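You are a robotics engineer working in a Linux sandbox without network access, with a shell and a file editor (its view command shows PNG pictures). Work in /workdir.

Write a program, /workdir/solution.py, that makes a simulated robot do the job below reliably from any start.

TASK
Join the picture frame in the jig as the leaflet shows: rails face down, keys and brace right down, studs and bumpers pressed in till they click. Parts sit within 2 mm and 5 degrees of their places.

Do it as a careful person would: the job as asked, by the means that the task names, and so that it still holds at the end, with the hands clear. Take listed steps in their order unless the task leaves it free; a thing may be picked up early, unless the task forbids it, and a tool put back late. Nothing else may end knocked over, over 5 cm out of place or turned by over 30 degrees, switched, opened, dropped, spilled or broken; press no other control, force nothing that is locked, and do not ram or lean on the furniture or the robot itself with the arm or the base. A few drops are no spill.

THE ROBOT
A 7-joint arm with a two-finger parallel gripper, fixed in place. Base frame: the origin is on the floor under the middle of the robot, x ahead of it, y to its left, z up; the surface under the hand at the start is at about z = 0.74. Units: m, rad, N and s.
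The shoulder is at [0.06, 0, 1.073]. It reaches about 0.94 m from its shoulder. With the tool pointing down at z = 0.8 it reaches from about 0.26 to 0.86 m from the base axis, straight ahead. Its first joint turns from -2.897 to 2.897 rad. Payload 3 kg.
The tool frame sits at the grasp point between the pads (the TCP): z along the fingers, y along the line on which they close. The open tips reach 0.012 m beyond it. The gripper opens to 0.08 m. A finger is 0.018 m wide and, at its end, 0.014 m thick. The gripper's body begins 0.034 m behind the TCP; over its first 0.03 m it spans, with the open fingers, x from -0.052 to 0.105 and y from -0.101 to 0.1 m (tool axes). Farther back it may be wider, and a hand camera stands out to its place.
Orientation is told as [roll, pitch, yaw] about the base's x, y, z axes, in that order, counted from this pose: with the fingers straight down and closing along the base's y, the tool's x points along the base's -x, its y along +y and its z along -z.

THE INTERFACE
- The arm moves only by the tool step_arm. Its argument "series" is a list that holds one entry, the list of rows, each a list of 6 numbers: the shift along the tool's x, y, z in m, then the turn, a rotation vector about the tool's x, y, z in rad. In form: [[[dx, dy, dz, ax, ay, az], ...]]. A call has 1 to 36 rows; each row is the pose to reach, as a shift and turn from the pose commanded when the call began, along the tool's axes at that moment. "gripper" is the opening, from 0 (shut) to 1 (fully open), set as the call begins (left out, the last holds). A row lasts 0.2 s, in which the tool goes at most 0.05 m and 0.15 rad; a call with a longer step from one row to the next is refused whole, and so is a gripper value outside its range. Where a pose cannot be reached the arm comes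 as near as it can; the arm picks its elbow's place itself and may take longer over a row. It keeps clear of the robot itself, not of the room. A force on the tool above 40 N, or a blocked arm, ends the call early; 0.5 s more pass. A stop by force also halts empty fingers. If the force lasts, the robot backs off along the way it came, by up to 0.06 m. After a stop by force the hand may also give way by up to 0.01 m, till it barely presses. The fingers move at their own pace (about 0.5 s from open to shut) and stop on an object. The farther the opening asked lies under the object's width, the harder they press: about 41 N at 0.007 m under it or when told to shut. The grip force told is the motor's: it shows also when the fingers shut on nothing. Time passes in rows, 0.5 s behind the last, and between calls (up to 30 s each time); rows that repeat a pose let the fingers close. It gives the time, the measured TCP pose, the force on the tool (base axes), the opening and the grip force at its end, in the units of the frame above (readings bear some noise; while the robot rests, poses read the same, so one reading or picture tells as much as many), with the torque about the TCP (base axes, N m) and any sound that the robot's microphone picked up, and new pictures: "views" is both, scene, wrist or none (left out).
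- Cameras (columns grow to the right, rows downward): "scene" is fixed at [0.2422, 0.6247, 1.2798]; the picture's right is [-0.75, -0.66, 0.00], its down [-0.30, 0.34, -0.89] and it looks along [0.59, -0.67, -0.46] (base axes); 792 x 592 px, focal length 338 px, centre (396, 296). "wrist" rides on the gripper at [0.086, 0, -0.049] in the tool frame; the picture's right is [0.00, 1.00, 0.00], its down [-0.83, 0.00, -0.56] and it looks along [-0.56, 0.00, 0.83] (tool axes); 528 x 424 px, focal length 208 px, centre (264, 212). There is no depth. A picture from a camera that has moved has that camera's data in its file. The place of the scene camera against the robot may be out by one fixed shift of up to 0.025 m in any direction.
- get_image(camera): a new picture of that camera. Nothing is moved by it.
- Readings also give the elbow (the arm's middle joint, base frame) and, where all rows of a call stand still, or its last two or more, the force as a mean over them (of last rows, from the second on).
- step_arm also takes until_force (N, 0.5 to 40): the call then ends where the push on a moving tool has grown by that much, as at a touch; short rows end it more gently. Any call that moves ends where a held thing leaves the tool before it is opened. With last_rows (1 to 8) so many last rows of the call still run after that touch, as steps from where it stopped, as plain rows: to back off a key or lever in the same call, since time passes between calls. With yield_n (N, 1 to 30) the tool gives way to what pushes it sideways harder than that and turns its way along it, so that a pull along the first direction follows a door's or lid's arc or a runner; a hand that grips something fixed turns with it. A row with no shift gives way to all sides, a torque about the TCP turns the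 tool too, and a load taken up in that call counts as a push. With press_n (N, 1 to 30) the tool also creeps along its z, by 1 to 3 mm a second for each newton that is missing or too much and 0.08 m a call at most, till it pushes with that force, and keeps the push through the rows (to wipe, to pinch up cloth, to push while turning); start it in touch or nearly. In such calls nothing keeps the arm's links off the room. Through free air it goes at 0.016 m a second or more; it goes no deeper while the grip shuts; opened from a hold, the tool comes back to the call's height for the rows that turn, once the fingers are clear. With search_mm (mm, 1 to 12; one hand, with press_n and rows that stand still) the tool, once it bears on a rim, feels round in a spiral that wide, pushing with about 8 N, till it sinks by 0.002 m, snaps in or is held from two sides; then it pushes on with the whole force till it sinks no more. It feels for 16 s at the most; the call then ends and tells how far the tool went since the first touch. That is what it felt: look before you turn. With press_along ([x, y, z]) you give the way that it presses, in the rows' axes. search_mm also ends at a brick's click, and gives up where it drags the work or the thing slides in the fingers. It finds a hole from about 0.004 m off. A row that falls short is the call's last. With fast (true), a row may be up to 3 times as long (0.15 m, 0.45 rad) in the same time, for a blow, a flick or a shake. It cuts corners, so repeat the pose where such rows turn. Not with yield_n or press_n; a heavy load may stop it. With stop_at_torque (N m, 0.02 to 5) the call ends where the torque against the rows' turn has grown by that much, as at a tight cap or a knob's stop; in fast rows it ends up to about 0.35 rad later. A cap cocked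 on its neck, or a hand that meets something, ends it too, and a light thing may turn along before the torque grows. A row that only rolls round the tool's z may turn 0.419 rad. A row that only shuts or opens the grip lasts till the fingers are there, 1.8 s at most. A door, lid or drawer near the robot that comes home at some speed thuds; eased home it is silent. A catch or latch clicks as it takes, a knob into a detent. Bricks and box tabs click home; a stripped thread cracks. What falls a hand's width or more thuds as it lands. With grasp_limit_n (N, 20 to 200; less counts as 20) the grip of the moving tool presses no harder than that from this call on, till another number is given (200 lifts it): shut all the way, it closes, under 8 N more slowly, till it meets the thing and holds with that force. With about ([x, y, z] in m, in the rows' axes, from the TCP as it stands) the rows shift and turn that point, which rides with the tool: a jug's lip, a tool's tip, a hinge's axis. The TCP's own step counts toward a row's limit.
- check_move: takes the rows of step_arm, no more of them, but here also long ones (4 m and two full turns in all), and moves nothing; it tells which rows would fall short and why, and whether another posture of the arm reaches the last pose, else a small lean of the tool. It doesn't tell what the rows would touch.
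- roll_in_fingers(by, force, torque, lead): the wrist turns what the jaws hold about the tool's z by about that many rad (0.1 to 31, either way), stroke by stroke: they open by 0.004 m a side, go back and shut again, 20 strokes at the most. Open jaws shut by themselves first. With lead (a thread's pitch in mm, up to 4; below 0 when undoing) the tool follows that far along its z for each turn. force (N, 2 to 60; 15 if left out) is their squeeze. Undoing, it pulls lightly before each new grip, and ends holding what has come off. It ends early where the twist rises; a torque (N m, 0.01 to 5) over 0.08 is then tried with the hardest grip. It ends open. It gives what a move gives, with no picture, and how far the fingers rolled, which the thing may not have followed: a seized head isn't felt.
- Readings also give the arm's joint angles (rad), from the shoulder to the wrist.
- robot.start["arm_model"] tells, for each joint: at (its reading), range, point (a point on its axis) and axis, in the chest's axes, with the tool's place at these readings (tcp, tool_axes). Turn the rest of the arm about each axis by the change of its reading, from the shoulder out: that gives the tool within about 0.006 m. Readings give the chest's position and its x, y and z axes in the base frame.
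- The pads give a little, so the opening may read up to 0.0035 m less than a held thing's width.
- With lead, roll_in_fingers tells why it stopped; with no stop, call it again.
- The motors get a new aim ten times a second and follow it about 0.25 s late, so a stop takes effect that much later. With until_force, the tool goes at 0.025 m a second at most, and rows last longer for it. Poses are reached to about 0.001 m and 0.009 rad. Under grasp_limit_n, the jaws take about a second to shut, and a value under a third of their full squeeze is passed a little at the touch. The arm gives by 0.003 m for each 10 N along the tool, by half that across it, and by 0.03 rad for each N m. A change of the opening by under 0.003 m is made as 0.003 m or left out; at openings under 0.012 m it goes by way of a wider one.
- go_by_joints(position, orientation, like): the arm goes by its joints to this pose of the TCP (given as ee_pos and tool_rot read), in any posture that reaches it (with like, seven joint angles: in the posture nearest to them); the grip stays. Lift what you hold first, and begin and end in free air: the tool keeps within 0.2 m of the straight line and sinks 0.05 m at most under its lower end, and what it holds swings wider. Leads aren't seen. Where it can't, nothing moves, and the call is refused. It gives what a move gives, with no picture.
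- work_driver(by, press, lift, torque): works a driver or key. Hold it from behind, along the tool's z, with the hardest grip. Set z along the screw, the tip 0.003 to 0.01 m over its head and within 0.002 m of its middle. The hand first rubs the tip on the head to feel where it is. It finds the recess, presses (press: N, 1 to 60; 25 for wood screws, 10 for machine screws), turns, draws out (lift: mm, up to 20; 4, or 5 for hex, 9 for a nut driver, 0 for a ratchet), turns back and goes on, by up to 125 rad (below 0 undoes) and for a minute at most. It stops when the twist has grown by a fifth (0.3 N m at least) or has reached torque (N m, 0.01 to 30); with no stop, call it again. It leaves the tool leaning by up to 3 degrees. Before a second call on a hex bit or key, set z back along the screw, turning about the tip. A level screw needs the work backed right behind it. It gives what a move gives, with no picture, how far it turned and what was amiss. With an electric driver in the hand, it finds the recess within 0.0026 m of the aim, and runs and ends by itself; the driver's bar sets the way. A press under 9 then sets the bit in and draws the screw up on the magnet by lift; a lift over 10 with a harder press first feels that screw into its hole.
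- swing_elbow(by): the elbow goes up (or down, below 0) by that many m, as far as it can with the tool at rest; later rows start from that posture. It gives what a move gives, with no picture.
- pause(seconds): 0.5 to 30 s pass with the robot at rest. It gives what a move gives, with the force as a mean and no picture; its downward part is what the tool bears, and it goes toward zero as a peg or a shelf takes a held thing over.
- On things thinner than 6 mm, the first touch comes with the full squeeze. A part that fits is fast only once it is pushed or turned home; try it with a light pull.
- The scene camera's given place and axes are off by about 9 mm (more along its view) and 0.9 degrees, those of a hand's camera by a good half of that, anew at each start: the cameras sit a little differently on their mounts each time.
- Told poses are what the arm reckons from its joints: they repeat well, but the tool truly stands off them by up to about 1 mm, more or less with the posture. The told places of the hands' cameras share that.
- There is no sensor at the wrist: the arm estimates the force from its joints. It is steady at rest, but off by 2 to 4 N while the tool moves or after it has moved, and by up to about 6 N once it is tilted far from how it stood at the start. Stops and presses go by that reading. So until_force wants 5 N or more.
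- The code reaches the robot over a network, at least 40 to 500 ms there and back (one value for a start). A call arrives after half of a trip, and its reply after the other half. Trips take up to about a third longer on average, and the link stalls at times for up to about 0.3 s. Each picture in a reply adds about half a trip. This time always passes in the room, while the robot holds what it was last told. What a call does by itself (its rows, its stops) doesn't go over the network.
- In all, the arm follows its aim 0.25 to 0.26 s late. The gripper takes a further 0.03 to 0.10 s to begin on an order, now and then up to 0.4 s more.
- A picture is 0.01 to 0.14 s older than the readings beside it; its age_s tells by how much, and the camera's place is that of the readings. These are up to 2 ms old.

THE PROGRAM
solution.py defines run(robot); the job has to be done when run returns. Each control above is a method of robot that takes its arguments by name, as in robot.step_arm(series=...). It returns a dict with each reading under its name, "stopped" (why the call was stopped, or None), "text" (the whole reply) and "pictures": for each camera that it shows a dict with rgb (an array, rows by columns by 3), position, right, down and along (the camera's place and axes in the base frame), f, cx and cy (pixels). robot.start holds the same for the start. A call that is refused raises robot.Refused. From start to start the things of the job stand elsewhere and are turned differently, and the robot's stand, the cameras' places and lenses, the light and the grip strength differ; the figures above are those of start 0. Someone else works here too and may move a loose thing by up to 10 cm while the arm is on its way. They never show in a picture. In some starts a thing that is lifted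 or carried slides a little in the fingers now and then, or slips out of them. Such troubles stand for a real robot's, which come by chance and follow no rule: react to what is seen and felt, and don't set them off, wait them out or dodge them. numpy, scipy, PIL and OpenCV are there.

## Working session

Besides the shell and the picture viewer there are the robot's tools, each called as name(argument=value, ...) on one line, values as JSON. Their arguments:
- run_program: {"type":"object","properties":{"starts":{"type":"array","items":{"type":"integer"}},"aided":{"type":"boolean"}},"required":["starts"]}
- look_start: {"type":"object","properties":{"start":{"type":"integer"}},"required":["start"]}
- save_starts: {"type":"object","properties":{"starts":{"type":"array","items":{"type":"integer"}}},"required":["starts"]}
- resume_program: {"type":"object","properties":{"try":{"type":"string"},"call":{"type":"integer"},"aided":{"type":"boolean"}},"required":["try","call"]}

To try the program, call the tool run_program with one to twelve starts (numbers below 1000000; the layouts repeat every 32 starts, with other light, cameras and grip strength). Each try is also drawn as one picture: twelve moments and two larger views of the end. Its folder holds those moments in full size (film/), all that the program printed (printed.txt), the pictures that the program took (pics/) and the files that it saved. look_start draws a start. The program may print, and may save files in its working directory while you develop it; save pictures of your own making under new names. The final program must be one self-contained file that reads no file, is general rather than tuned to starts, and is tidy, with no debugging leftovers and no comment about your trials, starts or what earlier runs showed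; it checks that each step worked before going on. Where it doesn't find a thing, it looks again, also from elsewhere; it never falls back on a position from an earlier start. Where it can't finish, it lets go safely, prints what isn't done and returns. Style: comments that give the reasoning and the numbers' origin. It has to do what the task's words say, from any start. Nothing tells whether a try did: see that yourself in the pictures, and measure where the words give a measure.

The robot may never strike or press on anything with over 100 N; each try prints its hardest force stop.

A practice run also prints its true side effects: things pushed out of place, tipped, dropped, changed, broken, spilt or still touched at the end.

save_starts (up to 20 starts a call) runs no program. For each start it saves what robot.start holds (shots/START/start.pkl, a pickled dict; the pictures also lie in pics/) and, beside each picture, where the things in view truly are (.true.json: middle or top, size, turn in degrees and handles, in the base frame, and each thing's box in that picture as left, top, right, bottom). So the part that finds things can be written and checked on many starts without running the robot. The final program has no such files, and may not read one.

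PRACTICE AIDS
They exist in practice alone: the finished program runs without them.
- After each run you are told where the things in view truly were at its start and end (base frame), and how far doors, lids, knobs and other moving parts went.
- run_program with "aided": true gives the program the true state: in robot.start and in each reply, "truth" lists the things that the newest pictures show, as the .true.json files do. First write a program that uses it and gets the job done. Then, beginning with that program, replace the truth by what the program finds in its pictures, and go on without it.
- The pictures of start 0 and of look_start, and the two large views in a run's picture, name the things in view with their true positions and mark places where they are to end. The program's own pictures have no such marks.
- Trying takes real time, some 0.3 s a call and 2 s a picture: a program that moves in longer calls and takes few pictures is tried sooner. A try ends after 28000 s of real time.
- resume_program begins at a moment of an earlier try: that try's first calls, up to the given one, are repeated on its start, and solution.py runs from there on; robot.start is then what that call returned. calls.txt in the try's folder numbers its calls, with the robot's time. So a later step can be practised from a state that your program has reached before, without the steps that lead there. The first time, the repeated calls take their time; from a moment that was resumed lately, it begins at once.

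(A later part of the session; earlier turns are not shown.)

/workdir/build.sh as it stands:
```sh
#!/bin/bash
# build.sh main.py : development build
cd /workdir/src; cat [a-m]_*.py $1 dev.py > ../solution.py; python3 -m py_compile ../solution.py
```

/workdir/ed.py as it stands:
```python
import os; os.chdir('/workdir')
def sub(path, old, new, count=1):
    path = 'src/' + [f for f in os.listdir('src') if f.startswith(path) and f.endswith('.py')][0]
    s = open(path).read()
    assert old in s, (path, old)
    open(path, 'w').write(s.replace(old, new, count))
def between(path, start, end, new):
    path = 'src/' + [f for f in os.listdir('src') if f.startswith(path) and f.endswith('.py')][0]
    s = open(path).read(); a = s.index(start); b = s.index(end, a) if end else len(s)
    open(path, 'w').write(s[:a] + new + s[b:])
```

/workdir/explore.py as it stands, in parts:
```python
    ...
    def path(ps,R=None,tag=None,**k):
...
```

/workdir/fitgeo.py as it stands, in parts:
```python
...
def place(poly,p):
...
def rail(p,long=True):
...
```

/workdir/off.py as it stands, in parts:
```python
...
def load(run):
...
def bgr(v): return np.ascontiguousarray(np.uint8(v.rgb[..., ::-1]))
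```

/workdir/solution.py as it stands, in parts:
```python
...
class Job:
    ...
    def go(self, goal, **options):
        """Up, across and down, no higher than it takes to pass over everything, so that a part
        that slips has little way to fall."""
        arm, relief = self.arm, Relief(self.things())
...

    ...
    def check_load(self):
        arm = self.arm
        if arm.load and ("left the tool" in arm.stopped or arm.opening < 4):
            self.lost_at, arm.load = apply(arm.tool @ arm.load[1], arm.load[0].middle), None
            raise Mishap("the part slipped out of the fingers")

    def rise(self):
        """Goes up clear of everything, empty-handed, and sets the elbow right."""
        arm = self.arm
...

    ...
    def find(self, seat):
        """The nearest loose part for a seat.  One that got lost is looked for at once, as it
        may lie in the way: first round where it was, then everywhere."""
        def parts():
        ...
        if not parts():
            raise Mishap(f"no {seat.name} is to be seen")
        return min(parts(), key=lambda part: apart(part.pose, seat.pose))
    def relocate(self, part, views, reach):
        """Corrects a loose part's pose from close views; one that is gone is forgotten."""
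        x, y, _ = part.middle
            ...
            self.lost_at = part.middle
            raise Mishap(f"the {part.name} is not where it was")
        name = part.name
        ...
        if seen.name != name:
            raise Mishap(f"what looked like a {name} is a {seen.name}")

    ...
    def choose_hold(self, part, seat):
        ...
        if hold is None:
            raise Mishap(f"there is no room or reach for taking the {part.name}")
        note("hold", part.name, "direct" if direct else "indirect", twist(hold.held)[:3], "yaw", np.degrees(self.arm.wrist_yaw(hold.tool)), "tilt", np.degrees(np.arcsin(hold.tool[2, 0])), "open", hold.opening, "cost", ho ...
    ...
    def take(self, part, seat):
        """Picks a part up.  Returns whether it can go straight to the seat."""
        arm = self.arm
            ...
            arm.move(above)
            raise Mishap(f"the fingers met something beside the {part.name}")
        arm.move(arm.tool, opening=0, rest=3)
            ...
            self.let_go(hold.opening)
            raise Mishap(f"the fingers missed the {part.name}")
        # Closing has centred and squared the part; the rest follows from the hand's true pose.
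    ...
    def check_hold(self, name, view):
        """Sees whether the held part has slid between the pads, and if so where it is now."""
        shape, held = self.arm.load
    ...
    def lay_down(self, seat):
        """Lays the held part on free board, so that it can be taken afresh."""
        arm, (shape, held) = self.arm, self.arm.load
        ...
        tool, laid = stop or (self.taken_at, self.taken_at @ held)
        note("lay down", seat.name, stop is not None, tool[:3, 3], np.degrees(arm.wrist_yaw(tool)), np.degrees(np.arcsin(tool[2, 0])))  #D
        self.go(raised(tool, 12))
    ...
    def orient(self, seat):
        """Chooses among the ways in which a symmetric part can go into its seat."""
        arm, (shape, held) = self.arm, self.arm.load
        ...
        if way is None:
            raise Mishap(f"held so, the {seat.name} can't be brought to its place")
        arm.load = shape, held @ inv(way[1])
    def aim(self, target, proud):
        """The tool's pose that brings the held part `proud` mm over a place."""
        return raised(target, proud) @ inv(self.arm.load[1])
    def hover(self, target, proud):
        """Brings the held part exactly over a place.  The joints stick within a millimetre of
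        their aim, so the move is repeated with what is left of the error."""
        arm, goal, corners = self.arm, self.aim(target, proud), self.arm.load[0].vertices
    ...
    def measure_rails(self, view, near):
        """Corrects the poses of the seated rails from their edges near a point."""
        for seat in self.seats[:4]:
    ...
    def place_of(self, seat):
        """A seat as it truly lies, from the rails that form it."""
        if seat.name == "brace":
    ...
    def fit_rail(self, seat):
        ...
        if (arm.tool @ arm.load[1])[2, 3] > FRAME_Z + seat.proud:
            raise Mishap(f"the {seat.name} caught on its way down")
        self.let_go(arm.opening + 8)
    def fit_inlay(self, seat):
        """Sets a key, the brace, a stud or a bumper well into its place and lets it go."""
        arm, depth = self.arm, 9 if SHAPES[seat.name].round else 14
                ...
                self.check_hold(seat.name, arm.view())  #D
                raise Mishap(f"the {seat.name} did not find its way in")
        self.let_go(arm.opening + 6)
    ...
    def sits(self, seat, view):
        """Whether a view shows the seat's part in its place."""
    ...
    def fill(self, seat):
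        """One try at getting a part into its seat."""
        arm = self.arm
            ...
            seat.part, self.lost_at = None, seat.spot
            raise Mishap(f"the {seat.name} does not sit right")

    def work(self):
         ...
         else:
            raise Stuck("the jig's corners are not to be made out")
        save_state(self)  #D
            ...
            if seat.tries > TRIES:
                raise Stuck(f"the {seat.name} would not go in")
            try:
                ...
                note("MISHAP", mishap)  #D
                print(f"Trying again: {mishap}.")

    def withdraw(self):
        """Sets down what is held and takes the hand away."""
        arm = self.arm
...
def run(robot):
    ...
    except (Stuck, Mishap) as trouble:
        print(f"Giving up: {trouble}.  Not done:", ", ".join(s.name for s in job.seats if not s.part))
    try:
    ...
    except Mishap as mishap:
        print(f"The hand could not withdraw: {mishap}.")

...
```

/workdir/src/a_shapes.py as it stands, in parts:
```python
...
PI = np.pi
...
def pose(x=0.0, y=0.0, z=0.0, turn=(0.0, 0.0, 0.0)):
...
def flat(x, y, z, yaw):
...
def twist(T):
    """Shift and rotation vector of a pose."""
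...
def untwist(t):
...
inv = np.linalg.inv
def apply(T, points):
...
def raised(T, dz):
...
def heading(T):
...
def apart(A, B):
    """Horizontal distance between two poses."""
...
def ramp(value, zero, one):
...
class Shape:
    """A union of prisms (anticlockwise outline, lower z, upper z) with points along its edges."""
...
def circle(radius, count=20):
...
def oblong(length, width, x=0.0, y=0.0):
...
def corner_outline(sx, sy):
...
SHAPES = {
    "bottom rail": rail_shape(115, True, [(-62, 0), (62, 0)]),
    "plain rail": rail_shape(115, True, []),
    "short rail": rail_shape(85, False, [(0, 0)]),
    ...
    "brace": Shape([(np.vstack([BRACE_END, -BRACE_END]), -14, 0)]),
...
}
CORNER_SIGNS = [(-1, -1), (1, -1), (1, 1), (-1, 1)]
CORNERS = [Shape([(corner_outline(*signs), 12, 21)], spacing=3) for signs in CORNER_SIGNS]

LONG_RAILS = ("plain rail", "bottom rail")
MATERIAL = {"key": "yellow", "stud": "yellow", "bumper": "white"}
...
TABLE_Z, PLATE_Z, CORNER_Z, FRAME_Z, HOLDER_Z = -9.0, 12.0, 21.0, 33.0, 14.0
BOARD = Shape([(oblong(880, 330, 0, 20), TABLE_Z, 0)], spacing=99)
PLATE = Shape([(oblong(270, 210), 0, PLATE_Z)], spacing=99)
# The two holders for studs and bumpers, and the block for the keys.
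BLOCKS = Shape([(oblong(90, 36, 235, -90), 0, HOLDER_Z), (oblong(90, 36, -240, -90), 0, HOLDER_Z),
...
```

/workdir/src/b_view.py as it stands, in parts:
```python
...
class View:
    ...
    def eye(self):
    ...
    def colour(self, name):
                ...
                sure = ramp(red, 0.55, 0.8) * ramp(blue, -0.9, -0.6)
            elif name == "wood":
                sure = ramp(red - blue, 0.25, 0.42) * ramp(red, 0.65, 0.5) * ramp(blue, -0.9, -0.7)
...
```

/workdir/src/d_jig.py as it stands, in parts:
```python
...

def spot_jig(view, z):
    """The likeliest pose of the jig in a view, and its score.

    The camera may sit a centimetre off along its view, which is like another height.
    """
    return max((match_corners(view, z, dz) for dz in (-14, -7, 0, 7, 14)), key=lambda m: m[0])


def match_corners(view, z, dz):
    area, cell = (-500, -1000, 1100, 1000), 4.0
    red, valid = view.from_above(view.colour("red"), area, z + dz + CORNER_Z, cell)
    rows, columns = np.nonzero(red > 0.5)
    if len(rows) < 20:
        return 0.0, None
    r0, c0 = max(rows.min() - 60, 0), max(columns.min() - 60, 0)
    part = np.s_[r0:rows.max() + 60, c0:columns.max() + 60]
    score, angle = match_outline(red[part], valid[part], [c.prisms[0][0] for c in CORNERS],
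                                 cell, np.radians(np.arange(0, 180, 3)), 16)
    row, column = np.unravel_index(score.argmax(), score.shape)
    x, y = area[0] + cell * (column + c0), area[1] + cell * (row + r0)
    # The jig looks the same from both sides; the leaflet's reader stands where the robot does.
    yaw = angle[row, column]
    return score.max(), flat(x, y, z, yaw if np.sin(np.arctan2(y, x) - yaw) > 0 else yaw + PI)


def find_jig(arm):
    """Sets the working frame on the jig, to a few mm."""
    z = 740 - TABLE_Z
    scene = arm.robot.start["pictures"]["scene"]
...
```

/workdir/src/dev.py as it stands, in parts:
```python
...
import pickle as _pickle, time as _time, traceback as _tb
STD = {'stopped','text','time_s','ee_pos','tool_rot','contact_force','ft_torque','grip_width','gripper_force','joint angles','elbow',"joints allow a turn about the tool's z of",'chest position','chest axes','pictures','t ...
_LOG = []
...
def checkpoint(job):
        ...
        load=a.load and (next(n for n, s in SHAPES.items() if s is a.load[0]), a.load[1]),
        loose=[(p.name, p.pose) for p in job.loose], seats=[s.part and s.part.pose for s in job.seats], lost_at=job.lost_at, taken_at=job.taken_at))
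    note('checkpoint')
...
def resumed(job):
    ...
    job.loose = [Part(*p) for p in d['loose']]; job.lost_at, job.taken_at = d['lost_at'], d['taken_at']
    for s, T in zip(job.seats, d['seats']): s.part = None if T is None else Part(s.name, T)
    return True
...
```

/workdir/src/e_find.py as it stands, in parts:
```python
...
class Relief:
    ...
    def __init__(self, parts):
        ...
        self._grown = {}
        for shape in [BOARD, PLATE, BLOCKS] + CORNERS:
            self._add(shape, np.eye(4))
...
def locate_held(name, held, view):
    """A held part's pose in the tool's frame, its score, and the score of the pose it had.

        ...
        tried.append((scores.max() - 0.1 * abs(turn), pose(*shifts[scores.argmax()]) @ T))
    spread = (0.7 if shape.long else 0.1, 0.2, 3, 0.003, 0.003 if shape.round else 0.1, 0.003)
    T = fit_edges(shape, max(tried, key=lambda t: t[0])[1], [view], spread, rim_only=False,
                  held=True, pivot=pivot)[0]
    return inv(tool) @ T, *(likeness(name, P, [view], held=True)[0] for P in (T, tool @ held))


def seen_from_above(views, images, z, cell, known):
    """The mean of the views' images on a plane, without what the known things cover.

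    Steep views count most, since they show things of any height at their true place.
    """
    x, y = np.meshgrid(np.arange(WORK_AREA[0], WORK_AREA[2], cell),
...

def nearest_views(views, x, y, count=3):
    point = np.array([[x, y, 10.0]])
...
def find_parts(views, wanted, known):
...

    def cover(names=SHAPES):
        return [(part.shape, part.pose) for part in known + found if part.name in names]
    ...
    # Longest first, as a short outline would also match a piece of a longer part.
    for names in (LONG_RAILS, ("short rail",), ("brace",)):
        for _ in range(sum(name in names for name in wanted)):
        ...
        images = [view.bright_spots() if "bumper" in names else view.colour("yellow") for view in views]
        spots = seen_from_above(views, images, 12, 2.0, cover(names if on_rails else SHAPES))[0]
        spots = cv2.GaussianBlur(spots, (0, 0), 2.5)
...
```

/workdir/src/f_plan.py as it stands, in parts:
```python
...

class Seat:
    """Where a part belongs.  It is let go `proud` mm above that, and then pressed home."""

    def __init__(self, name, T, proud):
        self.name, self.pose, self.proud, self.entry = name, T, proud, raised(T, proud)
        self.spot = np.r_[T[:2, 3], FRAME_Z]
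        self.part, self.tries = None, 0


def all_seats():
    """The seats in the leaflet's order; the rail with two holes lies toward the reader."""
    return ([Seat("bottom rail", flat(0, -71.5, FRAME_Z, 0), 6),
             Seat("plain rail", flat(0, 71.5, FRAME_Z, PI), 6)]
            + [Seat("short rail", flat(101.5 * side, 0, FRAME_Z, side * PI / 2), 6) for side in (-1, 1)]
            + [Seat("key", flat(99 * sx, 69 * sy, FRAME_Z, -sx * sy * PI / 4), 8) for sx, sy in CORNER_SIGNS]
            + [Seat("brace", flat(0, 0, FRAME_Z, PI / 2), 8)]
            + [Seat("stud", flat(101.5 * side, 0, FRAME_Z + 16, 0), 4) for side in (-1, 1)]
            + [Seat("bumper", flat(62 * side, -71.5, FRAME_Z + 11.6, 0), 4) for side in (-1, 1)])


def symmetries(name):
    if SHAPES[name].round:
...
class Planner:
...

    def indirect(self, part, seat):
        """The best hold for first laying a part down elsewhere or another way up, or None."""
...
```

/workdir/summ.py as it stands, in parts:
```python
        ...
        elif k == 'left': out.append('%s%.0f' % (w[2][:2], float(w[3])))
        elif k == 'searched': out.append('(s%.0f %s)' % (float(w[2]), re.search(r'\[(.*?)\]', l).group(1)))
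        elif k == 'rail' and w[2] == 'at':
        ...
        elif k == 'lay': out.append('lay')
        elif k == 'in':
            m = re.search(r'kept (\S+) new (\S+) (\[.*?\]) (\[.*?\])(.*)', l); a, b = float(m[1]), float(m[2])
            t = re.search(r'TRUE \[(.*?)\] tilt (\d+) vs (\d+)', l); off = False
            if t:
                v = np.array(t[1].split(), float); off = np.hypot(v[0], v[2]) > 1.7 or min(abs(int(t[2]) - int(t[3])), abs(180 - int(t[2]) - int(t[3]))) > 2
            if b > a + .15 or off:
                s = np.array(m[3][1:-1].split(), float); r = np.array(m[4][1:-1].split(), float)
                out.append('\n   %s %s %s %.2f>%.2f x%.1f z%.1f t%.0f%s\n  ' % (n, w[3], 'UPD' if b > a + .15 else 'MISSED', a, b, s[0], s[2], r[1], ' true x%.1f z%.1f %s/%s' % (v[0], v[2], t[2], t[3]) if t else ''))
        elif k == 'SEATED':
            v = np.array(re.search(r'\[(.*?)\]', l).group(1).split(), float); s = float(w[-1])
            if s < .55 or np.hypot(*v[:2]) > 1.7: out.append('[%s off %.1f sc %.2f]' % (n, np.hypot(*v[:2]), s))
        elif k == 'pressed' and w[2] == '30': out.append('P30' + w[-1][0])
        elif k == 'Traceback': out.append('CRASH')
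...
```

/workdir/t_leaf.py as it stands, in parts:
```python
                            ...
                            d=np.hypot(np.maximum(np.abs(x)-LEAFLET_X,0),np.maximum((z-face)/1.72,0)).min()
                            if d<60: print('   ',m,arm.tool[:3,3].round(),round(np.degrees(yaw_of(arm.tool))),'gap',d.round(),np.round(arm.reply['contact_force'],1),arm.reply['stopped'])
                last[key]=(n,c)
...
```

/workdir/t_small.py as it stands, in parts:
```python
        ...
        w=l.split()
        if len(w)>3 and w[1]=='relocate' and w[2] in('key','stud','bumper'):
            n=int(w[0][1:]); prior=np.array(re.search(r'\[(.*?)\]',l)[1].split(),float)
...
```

```bash
cd /workdir; cat > t_small3.py <<'E'
from off import *
D=pickle.load(open('/tmp/small.pkl','rb')); tiles=[]
def overlay(v,name,T,c,size=90,zoom=3.5):
    sh=SHAPES[name]; c=v.project(c)
    im=cv2.getRectSubPix(bgr(v),(size,size),tuple(c)); im=cv2.resize(im,None,fx=zoom,fy=zoom,interpolation=cv2.INTER_CUBIC)
    for p in (v.project(apply(T,sh.points[v.visible_edges(sh,T,False)]))-c+size/2)*zoom-0.5: 
        if 0<=p[0]<len(im)-1 and 0<=p[1]<len(im)-1: cv2.circle(im,(int(p[0]+.5),int(p[1]+.5)),1,(255,0,255),-1)
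    return im
for o in D:
    run,n,nm,prior,t=o[:5]
    if f'{run}:{n}' in sys.argv[1:]:
        v=View(*o[5:]); print(prior,t)
        p=locate_small(('bumper',) if nm=='bumper' else ('key','stud'),prior[0],prior[1],[v],Relief([]),8)
        tiles.append(overlay(v,p.name,p.pose,t[1]))
cv2.imwrite('/tmp/m.png',np.hstack(tiles))
E
python3 t_small3.py 013_start13:266 013_start6:229
```

```text
[-200.  -20.    9.] ('rubber bumper', array([-199.67361885,  -20.9647202 ,    7.67824408]), 53)
#0   fit bum 0.65 1.0, bum 0.64 0.6, bum 0.46 0.6, bum 0.47 0.6, bum 0.52 0.6, bum 0.62 0.6,
[ 203.15 -122.4     7.86] ('hanging stud', array([ 204.2833281 , -123.85083811,    6.88274962]), 90)
#0   fit stu 0.15 0.0, stu 0.14 -0.0, key -0.03 -0.0, stu -0.14 0.0, stu -0.03 1.0, key -0.03 1.0, stu -0.06 -0.0, stu -0.07 -1.0, key -0.07 1.0, key -0.06 0.0, key -0.04 1.0, key -0.08 1.0,
```

View /tmp/m.png

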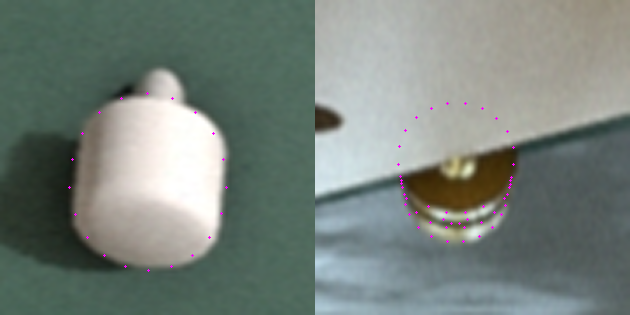

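```bash
cd /workdir; python3 - <<'E'
from ed import *
sub('a_','''CORNER_SIGNS = [(-1, -1), (1, -1), (1, 1), (-1, 1)]
CORNERS = [Shape([(corner_outline(*signs), 12, 21)], spacing=3) for signs in CORNER_SIGNS]

LONG_RAILS''','''PARTS = tuple(SHAPES)
LONG_RAILS''')
sub('a_','''BOARD = Shape([(oblong(880, 330, 0, 20), TABLE_Z, 0)], spacing=99)
PLATE = Shape([(oblong(270, 210), 0, PLATE_Z)], spacing=99)
''','''BOARD = Shape([(oblong(880, 330, 0, 20), TABLE_Z, 0)], spacing=20)
CORNER_SIGNS = [(-1, -1), (1, -1), (1, 1), (-1, 1)]
CORNERS = [Shape([(corner_outline(*signs), PLATE_Z, CORNER_Z)], spacing=3) for signs in CORNER_SIGNS]
SHAPES["jig"] = Shape([corner.prisms[0] for corner in CORNERS] + [(oblong(270, 210), 0, PLATE_Z)], spacing=3)
''')
sub('b_','''            elif name == "wood":''','''            elif name == "green":
                sure = ramp(red, -0.2, -0.32)
            elif name == "wood":''')
sub('e_',"for shape in [BOARD, PLATE, BLOCKS] + CORNERS:","for shape in (BOARD, BLOCKS):")
sub('e_',"def cover(names=SHAPES):","def cover(names=PARTS):")
sub('e_',"cover(names if on_rails else SHAPES)","cover(names if on_rails else PARTS)")
E
cat >> src/d_jig.py <<'E'


def fit_jig(T, view, seated, reaches=(4, 2.5, 1.5)):
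    """Corrects the jig's pose from the outlines of its corners, where no seated part hides them.

    Returns the pose, and the share of the outline that was found, or None if too little shows.
    """
    jig = SHAPES["jig"]
    x, y, z = np.abs(jig.points).T
    ray = apply(inv(T), view.eye) - jig.points
    outline = ((ray * jig.normal).sum(1) > 0) != ((ray * jig.other).sum(1) > 0)
    outline &= ((x > 127) | (y > 97) | (x < 75.5) | (y < 45.5)) & (x < 128) & (y < 98) & (z >= PLATE_Z)
    # Far off, the edges lie too close together in the picture.
    outline &= np.hypot(*ray.T[:2]) < 1.6 * ray[:, 2]
    u, v = np.int32(np.clip(view.project(apply(T, jig.points)), 0, view.size - 1)).T
    for part in seated:
        outline &= cv2.dilate(view.silhouette(part.shape, part.pose), np.ones((5, 5)))[v, u] == 0
    T, found, count = fit_edges(jig, T, [view], (1, 1, 0.01, 1e-4, 1e-4, reaches[0] / 2000), reaches,
                                rim_only=False, select=outline)
    note("  jig", twist(T)[:2], 1e3 * twist(T)[5], found, count)  #D
    return T, found if count > 15 else None
E
./build.sh; cat > t_jig.py <<'E'
from off import *
import re
log=[]
note=lambda *a: log.append(a)
for run in sys.argv[1:]:
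    arm,L,st,view=load(run); seats=all_seats(); k=0; out=[]
    T=open(f'runs/{run}/notes.txt').read().splitlines()
    for i,l in enumerate(T):
        w=l.split()
        if len(w)<3: continue
        n=int(w[0][1:])
        tag=None
        if w[1]=='SEATED':
            k+=1; tag='s'
        elif w[1]=='MISHAP' and 'sit right' in l: k-=1
        elif w[1]=='in' and L[n-1][2]['pictures']:
            v=view(n)
            if abs(v.tool[0,3])<150 and abs(v.tool[1,3])<110: tag='h'
        if tag:
            v=view(n)
            if tag=='h': 
                s=seats[k]; v.load=(SHAPES[s.name],raised(s.pose,27)) if 'rail' in s.name else None
            fit_jig(np.eye(4),v,[Part(s.name,s.pose) for s in seats[:k]])
            a=log[-1]; out.append('%s%d(%.1f %.1f %.0f|%.1f %d)'%(tag,k,*a[1],a[2],a[3],a[4]))
    print(run,' '.join(out))
E
python3 t_jig.py 013_start0 013_start6 013_start15 013_start2
```

```text
#0   jig [0. 0.] 0.00 0.00 0Traceback (most recent call last):
  File "/workdir/t_jig.py", line 24, in <module>
    a=log[-1]; out.append('%s%d(%.1f %.1f %.0f|%.1f %d)'%(tag,k,*a[1],a[2],a[3],a[4]))
      ~~~^^^^
IndexError: list index out of range
```

```bash
cd /workdir; sed -i 's/^note=lambda \*a: log.append(a)/import off; off.note=lambda *a: log.append(a)/' t_jig.py; python3 t_jig.py 013_start0 013_start6 013_start15 013_start2 | sed 's/[hs][0-9]*(0.0 0.0 0|0.0 0) //g'
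```

```text
013_start0 s1(-0.2 -0.2 1|1.0 48) h1(0.0 -0.1 -0|0.3 3) s2(0.6 1.0 1|1.0 42) h2(-0.2 -0.3 -0|1.0 28) s3(-0.0 -0.1 0|1.0 20) h3(0.2 0.3 0|1.0 32) s4(0.2 0.1 -0|1.0 20) h4(-0.1 -0.0 -0|1.0 33) s5(0.0 -0.3 -0|1.0 53) h5(0.3 -0.0 -0|1.0 36) s6(0.2 0.3 -0|1.0 54) s7(-0.0 0.4 0|1.0 28) s8(-0.1 0.2 0|1.0 29) h8(0.3 -0.1 -0|1.0 13) h8(0.2 0.3 0|1.0 12) h8(0.1 0.1 0|1.0 23) s10(-0.1 0.6 -0|1.0 20) h10(0.3 0.2 -0|1.0 19) s11(0.5 0.9 0|1.0 20) h11(-0.0 0.4 -0|1.0 32) s12(-1.1 0.5 0|0.9 47) h12(0.2 0.6 0|1.0 36) s13(0.4 1.1 -0|0.9 46)
013_start6 h0(0.3 0.2 -0|1.0 26) s1(0.0 0.2 -0|1.0 52) h0(0.2 -0.1 0|1.0 5) s1(0.1 -0.4 -0|1.0 52) s2(0.2 0.2 -1|1.0 41) h2(-0.3 -0.1 -0|1.0 30) s3(-0.2 -0.0 0|1.0 20) s4(0.2 0.3 -0|1.0 20) h4(-0.2 -0.1 0|1.0 36) s5(-0.2 -0.0 -0|1.0 52) h5(-0.1 0.1 -1|1.0 35) s6(0.3 0.0 -1|1.0 54) s7(0.1 0.2 0|1.0 31) s8(-0.5 0.1 0|1.0 31) h8(-0.2 0.0 -0|1.0 2) h9(-0.0 0.2 -0|0.9 20) s10(-0.2 0.1 0|1.0 20) h10(0.1 0.1 -0|1.0 21) s11(0.2 0.5 0|1.0 20) h11(-0.4 0.4 -0|1.0 32) s12(-0.3 0.5 1|0.7 46) h12(0.2 0.5 -1|1.0 38) s13(0.1 0.8 -1|0.9 46)
013_start15 s1(0.1 0.0 -0|1.0 51) h1(0.1 0.4 0|1.0 4) s2(0.1 0.5 -0|1.0 41) h2(0.2 0.3 -0|1.0 19) s3(0.1 0.3 -0|1.0 20) h3(0.4 -0.1 -0|1.0 30) s4(0.5 0.1 -0|1.0 20) h4(0.2 0.2 -0|1.0 36) s5(0.1 0.3 -1|1.0 54) h5(0.2 0.1 -0|1.0 36) s6(0.4 -0.2 -0|1.0 54) s7(0.5 0.0 -0|1.0 30) s8(0.4 0.7 -0|1.0 28) h8(-1.6 -1.4 0|0.6 82) h9(0.1 0.6 -0|1.0 21) s10(0.3 0.7 -0|1.0 20) s11(0.5 0.3 -0|1.0 20) h11(-0.3 0.8 -0|1.0 32) s12(-1.2 0.7 -0|0.9 46) h12(0.7 0.1 -1|0.9 24) s13(0.0 0.6 0|1.0 36)
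013_start2 h0(-0.3 -0.4 0|1.0 6) s1(-0.2 0.1 0|1.0 50) h1(-0.2 0.4 0|1.0 7) s2(0.2 0.6 0|0.9 42) h2(-0.1 0.1 0|1.0 30) s3(0.2 0.6 -0|1.0 20) h3(0.2 -0.3 0|1.0 30) s4(0.7 0.4 -0|1.0 20) h4(-0.2 0.1 -0|1.0 36) s5(-0.0 0.4 -0|1.0 51) h5(0.1 0.0 -0|1.0 36) s6(0.4 -0.5 -0|1.0 54) s7(0.8 0.1 -0|1.0 30) s8(0.4 0.8 -0|1.0 32) h8(-0.0 -0.1 1|1.0 80) s10(0.2 0.8 -0|1.0 20) h10(0.4 0.2 -0|1.0 20) s11(0.7 0.6 -0|1.0 20) h11(-0.5 0.7 -0|0.9 32) s12(-1.4 0.6 -0|0.9 37) h12(0.5 0.5 -1|1.0 36) s13(0.2 0.4 1|0.9 36)
```

```bash
cd /workdir; python3 - <<'E'
from ed import *
# ---- jig finding in any frame
between('d_','def spot_jig(view, z):','def find_jig(arm):','''def spot_jig(view, z):
    """The likeliest pose of the jig in a view from the base frame, and its score.

    The camera may sit a centimetre off along its view, which is like another height.
    """
    score, T = max((match_corners(view, (-500, -1000, 1100, 1000), z + dz)
                    for dz in (-14, -7, 0, 7, 14)), key=lambda match: match[0])
    # The jig looks the same from both sides; the leaflet's reader stands where the robot does.
    away = T[:2, 1] @ T[:2, 3] > 0
    return score, flat(*T[:2, 3], z, heading(T) + (0 if away else PI))


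def match_corners(view, area, z, cell=4.0):
    """Score and pose of the best match of the jig's red corners over a board at height z."""
    red, valid = view.from_above(view.colour("red"), area, z + CORNER_Z, cell)
    rows, columns = np.nonzero(red > 0.5)
    if len(rows) < 20:
        return 0.0, np.eye(4)
    r0, c0 = max(rows.min() - 60, 0), max(columns.min() - 60, 0)
    part = np.s_[r0:rows.max() + 60, c0:columns.max() + 60]
    score, angle = match_outline(red[part], valid[part], [c.prisms[0][0] for c in CORNERS],
                                 cell, np.radians(np.arange(-90, 90, 0.75 * cell)), 16)
    row, column = np.unravel_index(score.argmax(), score.shape)
    x, y = area[0] + cell * (column + c0), area[1] + cell * (row + r0)
    return score.max(), flat(x, y, z, angle[row, column])


''')
sub('e_','''def nearest_views(''','''def find_board(views):
    """The green board's pose, which is the working frame unless the jig has been moved."""
    green, valid = seen_from_above(views, [view.colour("green") for view in views], 0, 5.0, [])
    score, angle = match_outline(green, valid, [BOARD.prisms[0][0]], 5.0, np.radians(np.arange(-30, 31)), 25)
    x, y, row, column = peaks(score, 5.0, -2, 5, 1)[0]
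    T, found, count = fit_edges(BOARD, flat(x, y, 0, angle[row, column]), views,
                                (5, 5, 0.01, 1e-4, 1e-4, 0.02), (5, 3, 1.5))
    note("board", twist(T)[:2], np.degrees(heading(T)), score.max(), found, count)  #D
    return T if found > 0.5 else np.eye(4)


def nearest_views(''')
# ---- in hand
between('e_','''    spread = (0.7 if shape.long''','def seen_from_above','''    spread = (0.7 if shape.long else 0.1, 0.2, 3, 0.003, 0.003 if shape.round else 0.1, 0.003)
    poses = [tool @ held] + [fit_edges(shape, T, [view], spread, rim_only=False, held=True, pivot=pivot)[0]
                             for T in (tool @ held, max(tried, key=lambda t: t[0])[1])]
    scores = [likeness(name, T, [view], held=True)[0] for T in poses]
    # The more a pose differs from the expected one, the better it has to fit.
    best = np.argmax(np.subtract(scores, (0, 0.12, 0.25)))
    note("  held", np.array(scores), best)  #D
    return inv(tool) @ poses[best], scores[best]


''')
sub('e_',"""A held part's pose in the tool's frame, its score, and the score of the pose it had.""","""A held part's pose in the tool's frame, and its score.""")
# ---- seats
between('f_','class Seat:','def all_seats','''class Seat:
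    """Where a part belongs.  It is let go `proud` mm above that, and then pressed home."""

    def __init__(self, name, T, proud):
        self.name, self.pose, self.proud = name, T, proud
        self.part, self.tries = None, 0
        self.in_doubt = False       # a part was let go here, but not found to sit right

    @property
    def entry(self):
        return raised(self.pose, self.proud)

    @property
    def spot(self):
        return np.r_[self.pose[:2, 3], FRAME_Z]


''')
E
cat > src/g_job.py <<'E'


# ---------------------------------------------------------------- the job

# Camera places (x, y) from which the board and the table around it are seen.
SURVEY = [(300, 40), (300, -150), (200, -260), (-200, -260), (-330, -140), (-330, 20)]
WIDE_SURVEY = [(0, -40), (450, -60), (450, -260), (0, -330), (-480, -260), (-480, -40), (170, 60), (-170, 60)]
TRIES = 14          # for each seat; turning a part over takes two or three


class Job:
    def __init__(self, robot):
        self.arm = Arm(robot)
        self.jig, self.seats, self.loose = Part("jig", np.eye(4)), all_seats(), []
        self.lost_at = None     # where a part was last known to be
        self.taken_at = None    # the tool's pose as it closed on the held part
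        self.taken_for = None   # the seat that the held part is meant for

    # ------------------------------------------------------------ moving about

    def seated(self):
        return [seat.part for seat in self.seats if seat.part]

    def things(self, but=None):
        return [part for part in [self.jig] + self.seated() + self.loose if part is not but]

    def outline(self, opening):
        """Points over the hand and what it holds, in the tool's frame."""
        arm = self.arm
        finger = FINGER[::3] + (0, max(arm.opening, opening or 0) / 2, 0)
        load = [apply(arm.load[1], arm.load[0].points)] if arm.load else []
        return np.vstack([HAND_BODY, finger, finger * (1, -1, 1)] + load)

    def go(self, goal, opening=None, **options):
        """Up, across and down, no higher than it takes to pass over everything, so that a part
        that slips has little way to fall."""
        arm, relief, points = self.arm, Relief(self.things()), self.outline(opening)
        here = arm.tool
        # A long way also clears whatever may have been put on the board unseen.
        floor = 28 if apart(here, goal) > 25 else TABLE_Z
        for height in range(int(min(here[2, 3], goal[2, 3])), 240, 6):
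            ends = [raised(T, max(height - T[2, 3], 0)) for T in (here, goal)]
            sweep = np.vstack([apply(T, points) for T in ends[:1] + arm.line(*ends, 8.0, 0.06)])
            if sweep[:, 2].min() > floor and relief.clears(sweep, 5, 5) and not near_leaflet(sweep, 0):
                break
        way = [T for T, end in zip(ends, (here, goal)) if T[2, 3] > end[2, 3] + 1]
        # A move that begins under load ends off by as much as the arm gave, so it is repeated.
        for goals in (way + [goal], [goal]):
            arrived = arm.move(*goals, opening=opening, **options)
            self.check_load()
            if not arrived:
                break
            if np.linalg.norm((arm.tool - goal)[:3, 3]) < 4:
                return
        raise Mishap(f"the arm fell short ({arm.stopped})")

    def look_down(self, point, height, yaw, opening=None):
        """A view from `height` above a point, or from as much higher as the hand needs."""
        x, y = point[:2] - 8 * np.array([np.cos(yaw), np.sin(yaw)])
        tool, relief = self.arm.camera_at(x, y, point[2] + height, yaw), Relief(self.things())
        points = apply(tool, self.outline(opening))
        self.go(raised(tool, max(np.max(relief.height(points, 5) + 6 - points[:, 2]), 0)), opening, look=True)
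        return self.arm.view()

    def feel(self, goal, force, step=2.0):
        """Goes slowly toward a pose till the push grows by `force`.  Returns how far above it
        the tool has stopped."""
        self.arm.move(goal, step=step, until_force=force)
        self.check_load()
        return self.arm.tool[2, 3] - goal[2, 3]

    def check_load(self):
        arm = self.arm
        if arm.load and ("left the tool" in arm.stopped or arm.opening < 4):
            self.lost_at, arm.load = apply(arm.tool @ arm.load[1], arm.load[0].middle), None
            raise Mishap("the part slipped out of the fingers")

    def rise(self):
        """Goes up clear of everything, empty-handed, and sets the elbow right."""
        arm = self.arm
        if arm.tool[2, 3] < 70:
            arm.move(raised(arm.tool, 80 - arm.tool[2, 3]))
        x, y = arm.tool[:2, 3]
        if arm.elbow_astray():
            self.go(hand(np.clip(x, -300, 300), np.clip(y, -60, 0), 150, arm.bearing((x, y))))
            arm.raise_elbow()

    # ------------------------------------------------------------ finding

    def missing(self):
        names = [seat.name for seat in self.seats if not seat.part]
        for part in self.loose:
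            if part.name in names:
                names.remove(part.name)
        return names

    def look_round(self, places):
        views = []
        for x, y in places:
            self.go(self.arm.camera_at(x, y, 270, PI / 2, 0.25), 80, look=True)
            views.append(self.arm.view())
        return views

    def survey(self, views):
        self.loose += find_parts(views, self.missing(), self.things())

    def get_bearings(self):
        """Finds the jig, the board and the parts."""
        arm = self.arm
        for _ in range(4):
            find_jig(arm)
            arm.raise_elbow()
            if calibrate(arm):
                break
        else:
            raise Stuck("the jig's corners are not to be made out")
        save_state(self)  #D
        views = self.look_round(SURVEY)
        board = find_board(views)
        if np.hypot(*board[:2, 3]) < 6 and abs(heading(board)) < 0.02:
            self.survey(views)
        else:
            arm.base = inv(board) @ arm.base
            self.shift_jig(inv(board))
            save_state(self)  #D

    def shift_jig(self, T):
        change = T @ inv(self.jig.pose)
        for thing in [self.jig] + self.seats + self.seated():
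            thing.pose = change @ thing.pose

    def check_jig(self, view):
        """The jig is loose too: if its corners are not where they were, it is looked for."""
        T, found = fit_jig(self.jig.pose, view, self.seated())
        if found is None or (found > 0.5 and apart(T, self.jig.pose) < 2):
            return
        for shift in (0, 100, -100):
            view = self.look_down(self.jig.middle + (shift, -80, 0), 240, PI / 2)
            score, T = match_corners(view, (-350, -300, 350, 300), 0, 2.0)
            T, found = fit_jig(T, view, self.seated())
            if score > 0.3 and found and found > 0.5:
                self.shift_jig(T)
                raise Mishap("the jig has moved")
        raise Stuck("the jig is no longer to be seen")

    def find(self, seat):
        """The nearest loose part for a seat.  One that got lost is looked for at once, as it
        may lie in the way: first round where it was, then everywhere."""
        def parts():
            return [part for part in self.loose if part.name == seat.name]

        if self.lost_at is not None:
            x, y, self.lost_at = self.lost_at[0], min(self.lost_at[1], 60), None
            self.survey(self.look_round([(x, y - 70), (x + 30, y + 20)]))
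        if not parts():
            # It may have been mistaken for another part.
            self.loose = []
            self.survey(self.look_round(SURVEY))
        if not parts():
            self.survey(self.look_round(WIDE_SURVEY))
        if not parts():
            raise Mishap(f"no {seat.name} is to be seen")
        return min(parts(), key=lambda part: apart(part.pose, seat.pose))

    def relocate(self, part, views, reach):
        """Corrects a loose part's pose from close views; one that is gone is forgotten."""
        x, y, _ = part.middle
        relief = Relief([thing for thing in self.things(part) if thing.shape.long])
        # Parts that look alike from afar are told apart now.
        alike = next((names for names in (LONG_RAILS, ("key", "stud")) if part.name in names), [part.name])
        names = [name for name in alike if any(seat.name == name and not seat.part for seat in self.seats)]
        if part.shape.long:
            seen = locate_bar(names, x, y, heading(part.pose), views, relief, reach)
        else:
            seen = locate_small(names, x, y, views, relief, reach)
        note("relocate", part.name, part.middle, "->", seen.name, seen.middle, np.degrees(heading(seen.pose)), "up %.3f" % seen.pose[2, 2], seen.score)  #D
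        if seen.score < (0.3 if seen.name == "stud" else 0.42):
            self.loose.remove(part)
            self.lost_at = part.middle
            raise Mishap(f"the {part.name} is not where it was")
        name = part.name
        for other in self.loose:
            if other.name == seen.name != name and name in LONG_RAILS:
                other.name, other.shape = name, part.shape
        vars(part).update(vars(seen))
        if seen.name != name:
            raise Mishap(f"what looked like a {name} is a {seen.name}")

    # ------------------------------------------------------------ taking and holding

    def choose_hold(self, part, seat):
        planner = Planner(self.arm, self.things(part))
        hold = planner.direct(part, seat)
        direct, hold = hold is not None, hold or planner.indirect(part, seat)
        if hold is None:
            self.loose.remove(part)
            self.lost_at = part.middle
            raise Mishap(f"there is no room or reach for taking the {part.name}")
        note("hold", part.name, "direct" if direct else "indirect", twist(hold.held)[:3], "yaw", np.degrees(self.arm.wrist_yaw(hold.tool)), "tilt", np.degrees(np.arcsin(hold.tool[2, 0])), "open", hold.opening, "cost", hold.cost)  #D
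        return hold, direct

    def take(self, part, seat):
        """Picks a part up.  Returns whether it can go straight to the seat."""
        arm = self.arm
        hold = self.choose_hold(part, seat)[0]
        top = np.r_[part.middle[:2], apply(part.pose, part.shape.vertices)[:, 2].max()]
        # Long parts are seen from higher up and from over their end, to get them in whole.
        yaw, long = yaw_of(hold.tool), part.shape.long
        back = (part.shape.high[0] - 22) * long * np.array([np.cos(yaw), np.sin(yaw), 0])
        views = [self.look_down(top - back, 150 if long else 95, yaw, 80)]
        self.relocate(part, views, 8)
        hold = self.choose_hold(part, seat)[0]
        # The last look is from right over the hold.
        self.go(raised(hold.tool, 30), look=True)
        self.relocate(part, views + [arm.view()], 3)
        hold, direct = self.choose_hold(part, seat)
        above = raised(hold.tool, top[2] + 6 + tip_drop(0.6) - hold.tool[2, 3])
        arm.move(arm.tool, opening=hold.opening)
        self.go(above, rest=1)
        if self.feel(hold.tool, 8, 2.5) > 2.5:
            arm.move(above)
            raise Mishap(f"the fingers met something beside the {part.name}")
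        arm.move(arm.tool, opening=0, rest=3)
        note("grip", arm.opening, hold.width, arm.reply["gripper_force"], twist(inv(hold.tool) @ arm.tool))  #D
        if not (-4.5 < arm.opening - hold.width < 2 if hold.sure else 9 < arm.opening < hold.width + 2):
            self.let_go(hold.opening)
            raise Mishap(f"the fingers missed the {part.name}")
        # Closing has centred and squared the part; the rest follows from the hand's true pose.
        off = twist(inv(arm.tool) @ hold.tool) * (1, 0, 1, 0, 1, 0)
        arm.load, self.taken_at, self.taken_for = (part.shape, untwist(off) @ hold.held), arm.tool, seat
        self.loose.remove(part)
        arm.move(raised(arm.tool, 12), step=6, look=direct)
        self.check_load()
        if direct:
            self.check_hold(part.name, arm.view())
        return direct

    def let_go(self, opening):
        arm = self.arm
        arm.load = None
        arm.move(arm.tool, opening=opening, rest=3)
        arm.move(raised(arm.tool, 25), step=10)

    def check_hold(self, name, view):
        """Sees whether the held part has slid between the pads, and if so where it is now."""
        shape, held = self.arm.load
        T, score = locate_held(name, held, view)
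        change = twist(pose(z=-5) @ T @ inv(held) @ pose(z=5))  #D
        note("in hand", name, score, change[:3], np.degrees(change[3:]), true_hold(self.arm, name))  #D
        if score < 0.2:
            raise Mishap(f"the {name} sits askew in the fingers")
        self.arm.load = shape, T

    def lay_down(self):
        """Lays the held part on free board, so that it can be taken afresh."""
        arm, held, seat = self.arm, self.arm.load[1], self.taken_for
        stop = Planner(arm, self.things()).rest_stop(seat.name, held, arm.opening, seat, arm.tool[:2, 3])
        tool, laid = stop or (self.taken_at, self.taken_at @ held)
        note("lay down", seat.name, stop is not None, tool[:3, 3], np.degrees(arm.wrist_yaw(tool)), np.degrees(np.arcsin(tool[2, 0])))  #D
        self.go(raised(tool, 12))
        self.feel(raised(tool, -0.3), 6, 1.5)
        self.let_go(arm.opening + (14 if stop else 6))
        self.loose.append(Part(seat.name, laid))

    # ------------------------------------------------------------ fitting

    def orient(self, seat):
        """Chooses among the ways in which a symmetric part can go into its seat."""
        arm, (shape, held) = self.arm, self.arm.load
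        # A part that sits deeper in the fingers than planned is let go a little higher.
        way = Planner(arm, self.things()).delivery(seat.name, held, arm.opening + 1, raised(seat.entry, 2.2))
        if way is None:
            raise Mishap(f"held so, the {seat.name} can't be brought to its place")
        arm.load = shape, held @ inv(way[1])

    def aim(self, target, proud):
        """The tool's pose that brings the held part `proud` mm over a place."""
        return raised(target, proud) @ inv(self.arm.load[1])

    def hover(self, target, proud):
        """Brings the held part exactly over a place.  The joints stick within a millimetre of
        their aim, so the move is repeated with what is left of the error."""
        arm, goal, corners = self.arm, self.aim(target, proud), self.arm.load[0].vertices
        self.go(raised(goal, 6))
        for lift in (2.5, 0, 0, 0, 0):
            arm.move(raised(goal, lift), step=2, rest=1)
            self.check_load()
            error = apply(arm.tool @ arm.load[1], corners) - apply(target, corners)
            note("  hover", lift, np.hypot(*error.T[:2]).max())  #D
            if not lift and np.hypot(*error.T[:2]).max() < 0.35:
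                break

    def measure_rails(self, view, near):
        """Corrects the poses of the seated rails from their edges near a point."""
        self.check_jig(view)
        for seat in self.seats[:4]:
            shape, T = seat.part.shape, seat.part.pose
            close = np.linalg.norm(apply(T, shape.points) - near, axis=1) < 45
            # Two mitres meet in one line, which tells nothing of either.
            x, y = np.abs(shape.points[:, 0]), shape.points[:, 1]
            close &= np.abs(x + y + 13.5 - shape.high[0]) > 0.5
            # The wider search is for a rail that has been pushed about in the jig.
            T, found, count = max((fit_edges(shape, T, [view], (0.8, 0.8, 0.02, 1e-4, 1e-4, 0.003), reaches, select=close)
                                   for reaches in ((3, 2, 1.5), (7, 4, 2, 1.5))), key=lambda fit: round(fit[1], 1))
            if count > 8:
                note("  rail", seat.name, twist(inv(seat.pose) @ T)[:2], 1e3 * twist(inv(seat.pose) @ T)[5], found, count)  #D
            if count > 8 and found > 0.5:
                seat.part.pose = T
            elif count > 15 and found < 0.3:
                raise Mishap(f"the {seat.name} is not to be made out in the jig")

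    def place_of(self, seat):
        """A seat as it truly lies, from the rails that form it."""
        if seat.name == "brace":
            near, far = (apply(rail.part.pose, (0, 7, 0)) for rail in self.seats[:2])
            return flat(*(near + far)[:2] / 2, FRAME_Z, np.arctan2(*(far - near)[1::-1]))
        rails = [rail for rail in self.seats[:4] if np.min(np.linalg.norm(
            apply(rail.pose, rail.part.shape.points)[:, :2] - seat.pose[:2, 3], axis=1)) < 8]
        moved = [twist(inv(seat.pose) @ rail.part.pose @ inv(rail.pose) @ seat.pose) for rail in rails]
        note("  place", *[m[:2] for m in moved])  #D
        return seat.pose @ untwist(np.mean(moved, 0) * (1, 1, 0, 0, 0, 1))

    def fit_rail(self, seat):
        arm = self.arm
        self.go(self.aim(seat.pose, 27), look=True)
        self.check_hold(seat.name, arm.view())
        self.check_jig(arm.view())
        # A short rail comes down outside its place, clear of the mitres, to just over the jig's
        # corners.  Sliding inward, its mitres then set the long rails right.
        outside = seat.pose @ pose(y=-4 if seat.name == "short rail" else 0)
        self.go(self.aim(outside, 27), rest=1)
        if self.feel(self.aim(outside, 11.5), 8) < 2:
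            self.feel(self.aim(seat.pose, 11.5), 10, 1.0)
            self.feel(self.aim(seat.pose, -1.5), 10, 1.5)
        note("rail at", twist(inv(seat.pose) @ arm.tool @ arm.load[1]), arm.reply["contact_force"])  #D
        if (arm.tool @ arm.load[1])[2, 3] > FRAME_Z + seat.proud:
            raise Mishap(f"the {seat.name} caught on its way down")
        self.let_go(arm.opening + 8)

    def fit_inlay(self, seat):
        """Sets a key, the brace, a stud or a bumper well into its place and lets it go."""
        arm, depth = self.arm, 9 if SHAPES[seat.name].round else 14
        if seat.name == "brace":
            self.go(self.aim(seat.pose, depth + 12), look=True)
            view = arm.view()
        else:
            view = self.look_down(seat.spot, 85, yaw_of(self.aim(seat.pose, 0)))
            self.measure_rails(view, seat.spot)
        self.check_hold(seat.name, view)
        target = self.place_of(seat)
        self.hover(target, depth + 1.5)
        entry = self.aim(target, seat.proud)
        if seat.name != "brace":
            tips = entry[2, 3] - tip_drop(np.arcsin(entry[2, 0]))
            entry = raised(entry, np.clip(FRAME_Z + 1 - tips, 0, 2.2))
        left = self.feel(entry, 7, 1.0)
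        note("left", seat.name, left, twist(inv(entry) @ arm.tool)[:2], true_hold(self.arm, seat.name))  #D
        if left > 1.5:
            arm.run([arm.tool] * 3, press_n=8, search_mm=3, press_along=(-arm.tool[2, :3]).tolist())
            self.check_load()
            left = arm.tool[2, 3] - entry[2, 3]
            note("searched", left, (arm.tool - entry)[:2, 3], arm.stopped[:40])  #D
            if left > 1.5:
                arm.move(raised(arm.tool, 20), step=5, look=True)
                self.check_load()
                self.check_hold(seat.name, arm.view())
                raise Mishap(f"the {seat.name} did not find its way in")
        self.let_go(arm.opening + 6)

    def press(self, seat):
        """Presses a part home with the shut fingertips, a stud or bumper till it clicks.
        Returns whether it is down."""
        arm, clicks = self.arm, SHAPES[seat.name].round
        tool = hand(*seat.spot[:2], seat.pose[2, 3] + TIP, heading(self.jig.pose) + PI / 2)
        self.go(raised(tool, seat.proud + 11), 0)
        height = self.feel(raised(tool, -3), 6, 1.5) - 3
        note("touch", height)  #D
        # Higher up lies something that is not in its place; lower down the place is empty.
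        if not -2.2 < height < seat.proud + 4:
            return False
        # Push fits take up to 30 N.
        for force in (24, 32) if clicks else (15, 30):
            if height > 0.4 or (clicks and not arm.clicked):
                arm.run([arm.tool] * 10, press_n=force)
                height = arm.tool[2, 3] - tool[2, 3]
                note("pressed", force, height, arm.reply["contact_force"], arm.clicked)  #D
        arm.move(raised(arm.tool, 30), step=6)
        return height < 1

    def look_at_seat(self, seat):
        return self.look_down(seat.spot, 100, heading(self.jig.pose) + PI / 2, 80)

    def fill(self, seat):
        """One try at getting a part into its seat."""
        arm = self.arm
        again, seat.in_doubt = seat.in_doubt and sits(seat, self.look_at_seat(seat)), False
        if not again:
            part = self.find(seat)
            if seat.name == "brace":
                for spot in apply(seat.pose, [(-65, 0, 0), (65, 0, 0)]):
                    self.measure_rails(self.look_down(spot, 85, heading(seat.pose), 80), spot)
            if not self.take(part, seat):
                return
            self.orient(seat)
            arm.clicked = False
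            (self.fit_rail if "rail" in seat.name else self.fit_inlay)(seat)
        seat.part, spot = Part(seat.name, seat.pose), seat.spot
        try:
            down, view = self.press(seat), self.look_at_seat(seat)
            self.check_jig(view)
            if not (sits(seat, view) and down):
                raise Mishap(f"the {seat.name} does not sit right")
        except Mishap:
            seat.part, seat.in_doubt, self.lost_at = None, not again, spot
            raise
        self.lost_at = None

    def inspect(self):
        """Looks over the whole frame, and closely at what seems amiss.  A seat whose part has
        gone counts as empty again."""
        views = [self.look_down(apply(self.jig.pose, (x, -65, FRAME_Z)), 150,
                                heading(self.jig.pose) + PI / 2, 80) for x in (-55, 55)]
        self.check_jig(views[1])
        for seat in self.seats:
            if seat.part and not sits(seat, views[int(apply(inv(self.jig.pose), seat.spot)[0] > 0)]):
                if not sits(seat, self.look_at_seat(seat)):
                    seat.part, self.lost_at = None, seat.spot
                    raise Mishap(f"the {seat.name} is no longer in its place")

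    def work(self):
        arm = self.arm
        if not resumed(self):  #D
            self.get_bearings()
        for _ in range(80):
            seat = next((seat for seat in self.seats if not seat.part), None)
            try:
                checkpoint(self)  #D
                if seat:
                    seat.tries += 1
                    if seat.tries > TRIES:
                        raise Stuck(f"the {seat.name} would not go in")
                if arm.load:
                    self.lay_down()
                self.rise()
                # Repeated trouble may come from a part that was fitted before.
                if not seat or seat.tries % 4 == 0:
                    self.inspect()
                if not seat:
                    return
                self.fill(seat)
            except Mishap as mishap:
                note("MISHAP", mishap)  #D
                print(f"Trying again: {mishap}.")
        raise Stuck("too much has gone wrong")

    def withdraw(self):
        """Sets down what is held and takes the hand away."""
        arm = self.arm
        if arm.load:
            self.go(raised(self.taken_at, 12))
            self.feel(self.taken_at, 6)
            self.let_go(arm.opening + 6)
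        arm.move(raised(arm.tool, max(150 - arm.tool[2, 3], 1)))


def run(robot):
    job = Job(robot)
    try:
        job.work()
    except (Stuck, Mishap) as trouble:
        print(f"Giving up: {trouble}.  Not done:", ", ".join(s.name for s in job.seats if not s.part))
    try:
        job.withdraw()
    except Mishap as mishap:
        print(f"The hand could not withdraw: {mishap}.")
E
python3 - <<'E'
from ed import *
sub('f_','''def symmetries(name):''','''def sits(seat, view):
    """Whether a view shows the seat's part in its place."""
    if seat.name == "key":
        # Only its top shows: yellow there, and not in the notches at its waist.
        def yellow(points):
            u, v = np.int32(view.project(apply(seat.pose, points) + shifts_within(3, 0.5)[:, None])
                            .clip(0, view.size - 1)).T
            return view.colour("yellow")[v, u].mean(0)

        score = np.max(yellow([(x, y, 0) for x in (-8, -5, 5, 8) for y in (-2.5, 2.5)])
                       - yellow([(x, y, 0) for x in (-2, 2) for y in (-6, 6)]))
        note("SEATED", seat.name, np.zeros(3), score)  #D
        return score > 0.7
    part = best_fit([(seat.name, seat.pose)], [view], 3)
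    off = twist(inv(seat.pose) @ part.pose)
    note("SEATED", seat.name, off[:3], np.degrees(off[3:]), part.score)  #D
    return part.score > 0.35 and np.hypot(*off[:2]) < 3.5 and abs(off[5]) < 0.06


def symmetries(name):''')
sub('dev',"lost_at=job.lost_at,","lost_at=job.lost_at, jig=job.jig.pose, taken_for=job.taken_for and job.seats.index(job.taken_for),")
sub('dev',"    for s, T in zip(job.seats","    job.shift_jig(d['jig']); job.taken_for = None if d['taken_for'] is None else job.seats[d['taken_for']]\n    for s, T in zip(job.seats")
import re
s=open('summ.py').read()
a=s.index("        elif k == 'in':"); b=s.index("        elif k == 'SEATED'")
s=s[:a]+'''        elif k == 'in':
            m = re.search(r'in hand \\D+ (\\S+) (\\[.*?\\]) (\\[.*?\\])(.*)', l); a = float(m[1])
            s = np.array(m[2][1:-1].split(), float); r = np.array(m[3][1:-1].split(), float)
            t = re.search(r'TRUE \\[(.*?)\\] tilt (\\d+) vs (\\d+)', l); off = False
            if t:
                v = np.array(t[1].split(), float); off = np.hypot(v[0] - s[0], v[2] - s[2]) > 2.6
            if np.hypot(s[0], s[2]) > 1.6 or abs(r[1]) > 3 or off or a < 0.3:
                out.append('\\n   %s %s %.2f x%.1f z%.1f t%.0f%s\\n  ' % (n, w[3], a, s[0], s[2], r[1], ' true x%.1f z%.1f %s/%s' % (v[0], v[2], t[2], t[3]) if t else ''))
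        elif k == 'board' and (np.hypot(*map(float, re.search(r'\\[(.*?)\\]', l).group(1).split())) > 3 or float(w[-2]) < 0.7): out.append(l)
'''+s[b:]
s=s.replace("s < .55 or np.hypot(*v[:2]) > 1.7","s < (.8 if w[2] == 'key' else .45) or np.hypot(*v[:2]) > 2.4").replace("'[%s off %.1f sc %.2f]' % (n,","'[%s %s off %.1f sc %.2f]' % (n, w[2],")
s=s.replace("elif k == 'pressed' and w[2] == '30': out.append('P30' + w[-1][0])","elif k == 'pressed' and (int(w[2]) >= 30 or w[-1] == 'True'): out.append('P' + w[2] + w[-1][0])")
open('summ.py','w').write(s)
E
./build.sh; python3 - <<'E'
import sys; sys.path.insert(0,'/workdir')
from off import *
for run in ['013_start1','013_start6']:
    arm,L,st,view=load(run); t=time.time()
    n0=next(int(l.split()[0][1:]) for l in open(f'/workdir/runs/{run}/notes.txt') if 'fingers' in l)
    vs=[view(n) for n in range(n0+1,n0+7)]; find_board(vs); print(time.time()-t)
    for l in open(f'/workdir/runs/{run}/notes.txt'):
        if 'SEATED key' in l:
            v=view(int(l.split()[0][1:])); print([bool(sits(s,v)) for s in all_seats()[4:8]])
E
```

```text
Traceback (most recent call last):
  File "<stdin>", line 6, in <module>
  File "/workdir/off.py", line 15, in view
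    arm.reply = decode(L[n - 1][2]); return arm.view()
                                            ~~~~~~~~^^
  File "<string>", line 579, in view
AttributeError: 'Fake' object has no attribute 'get_image'
```

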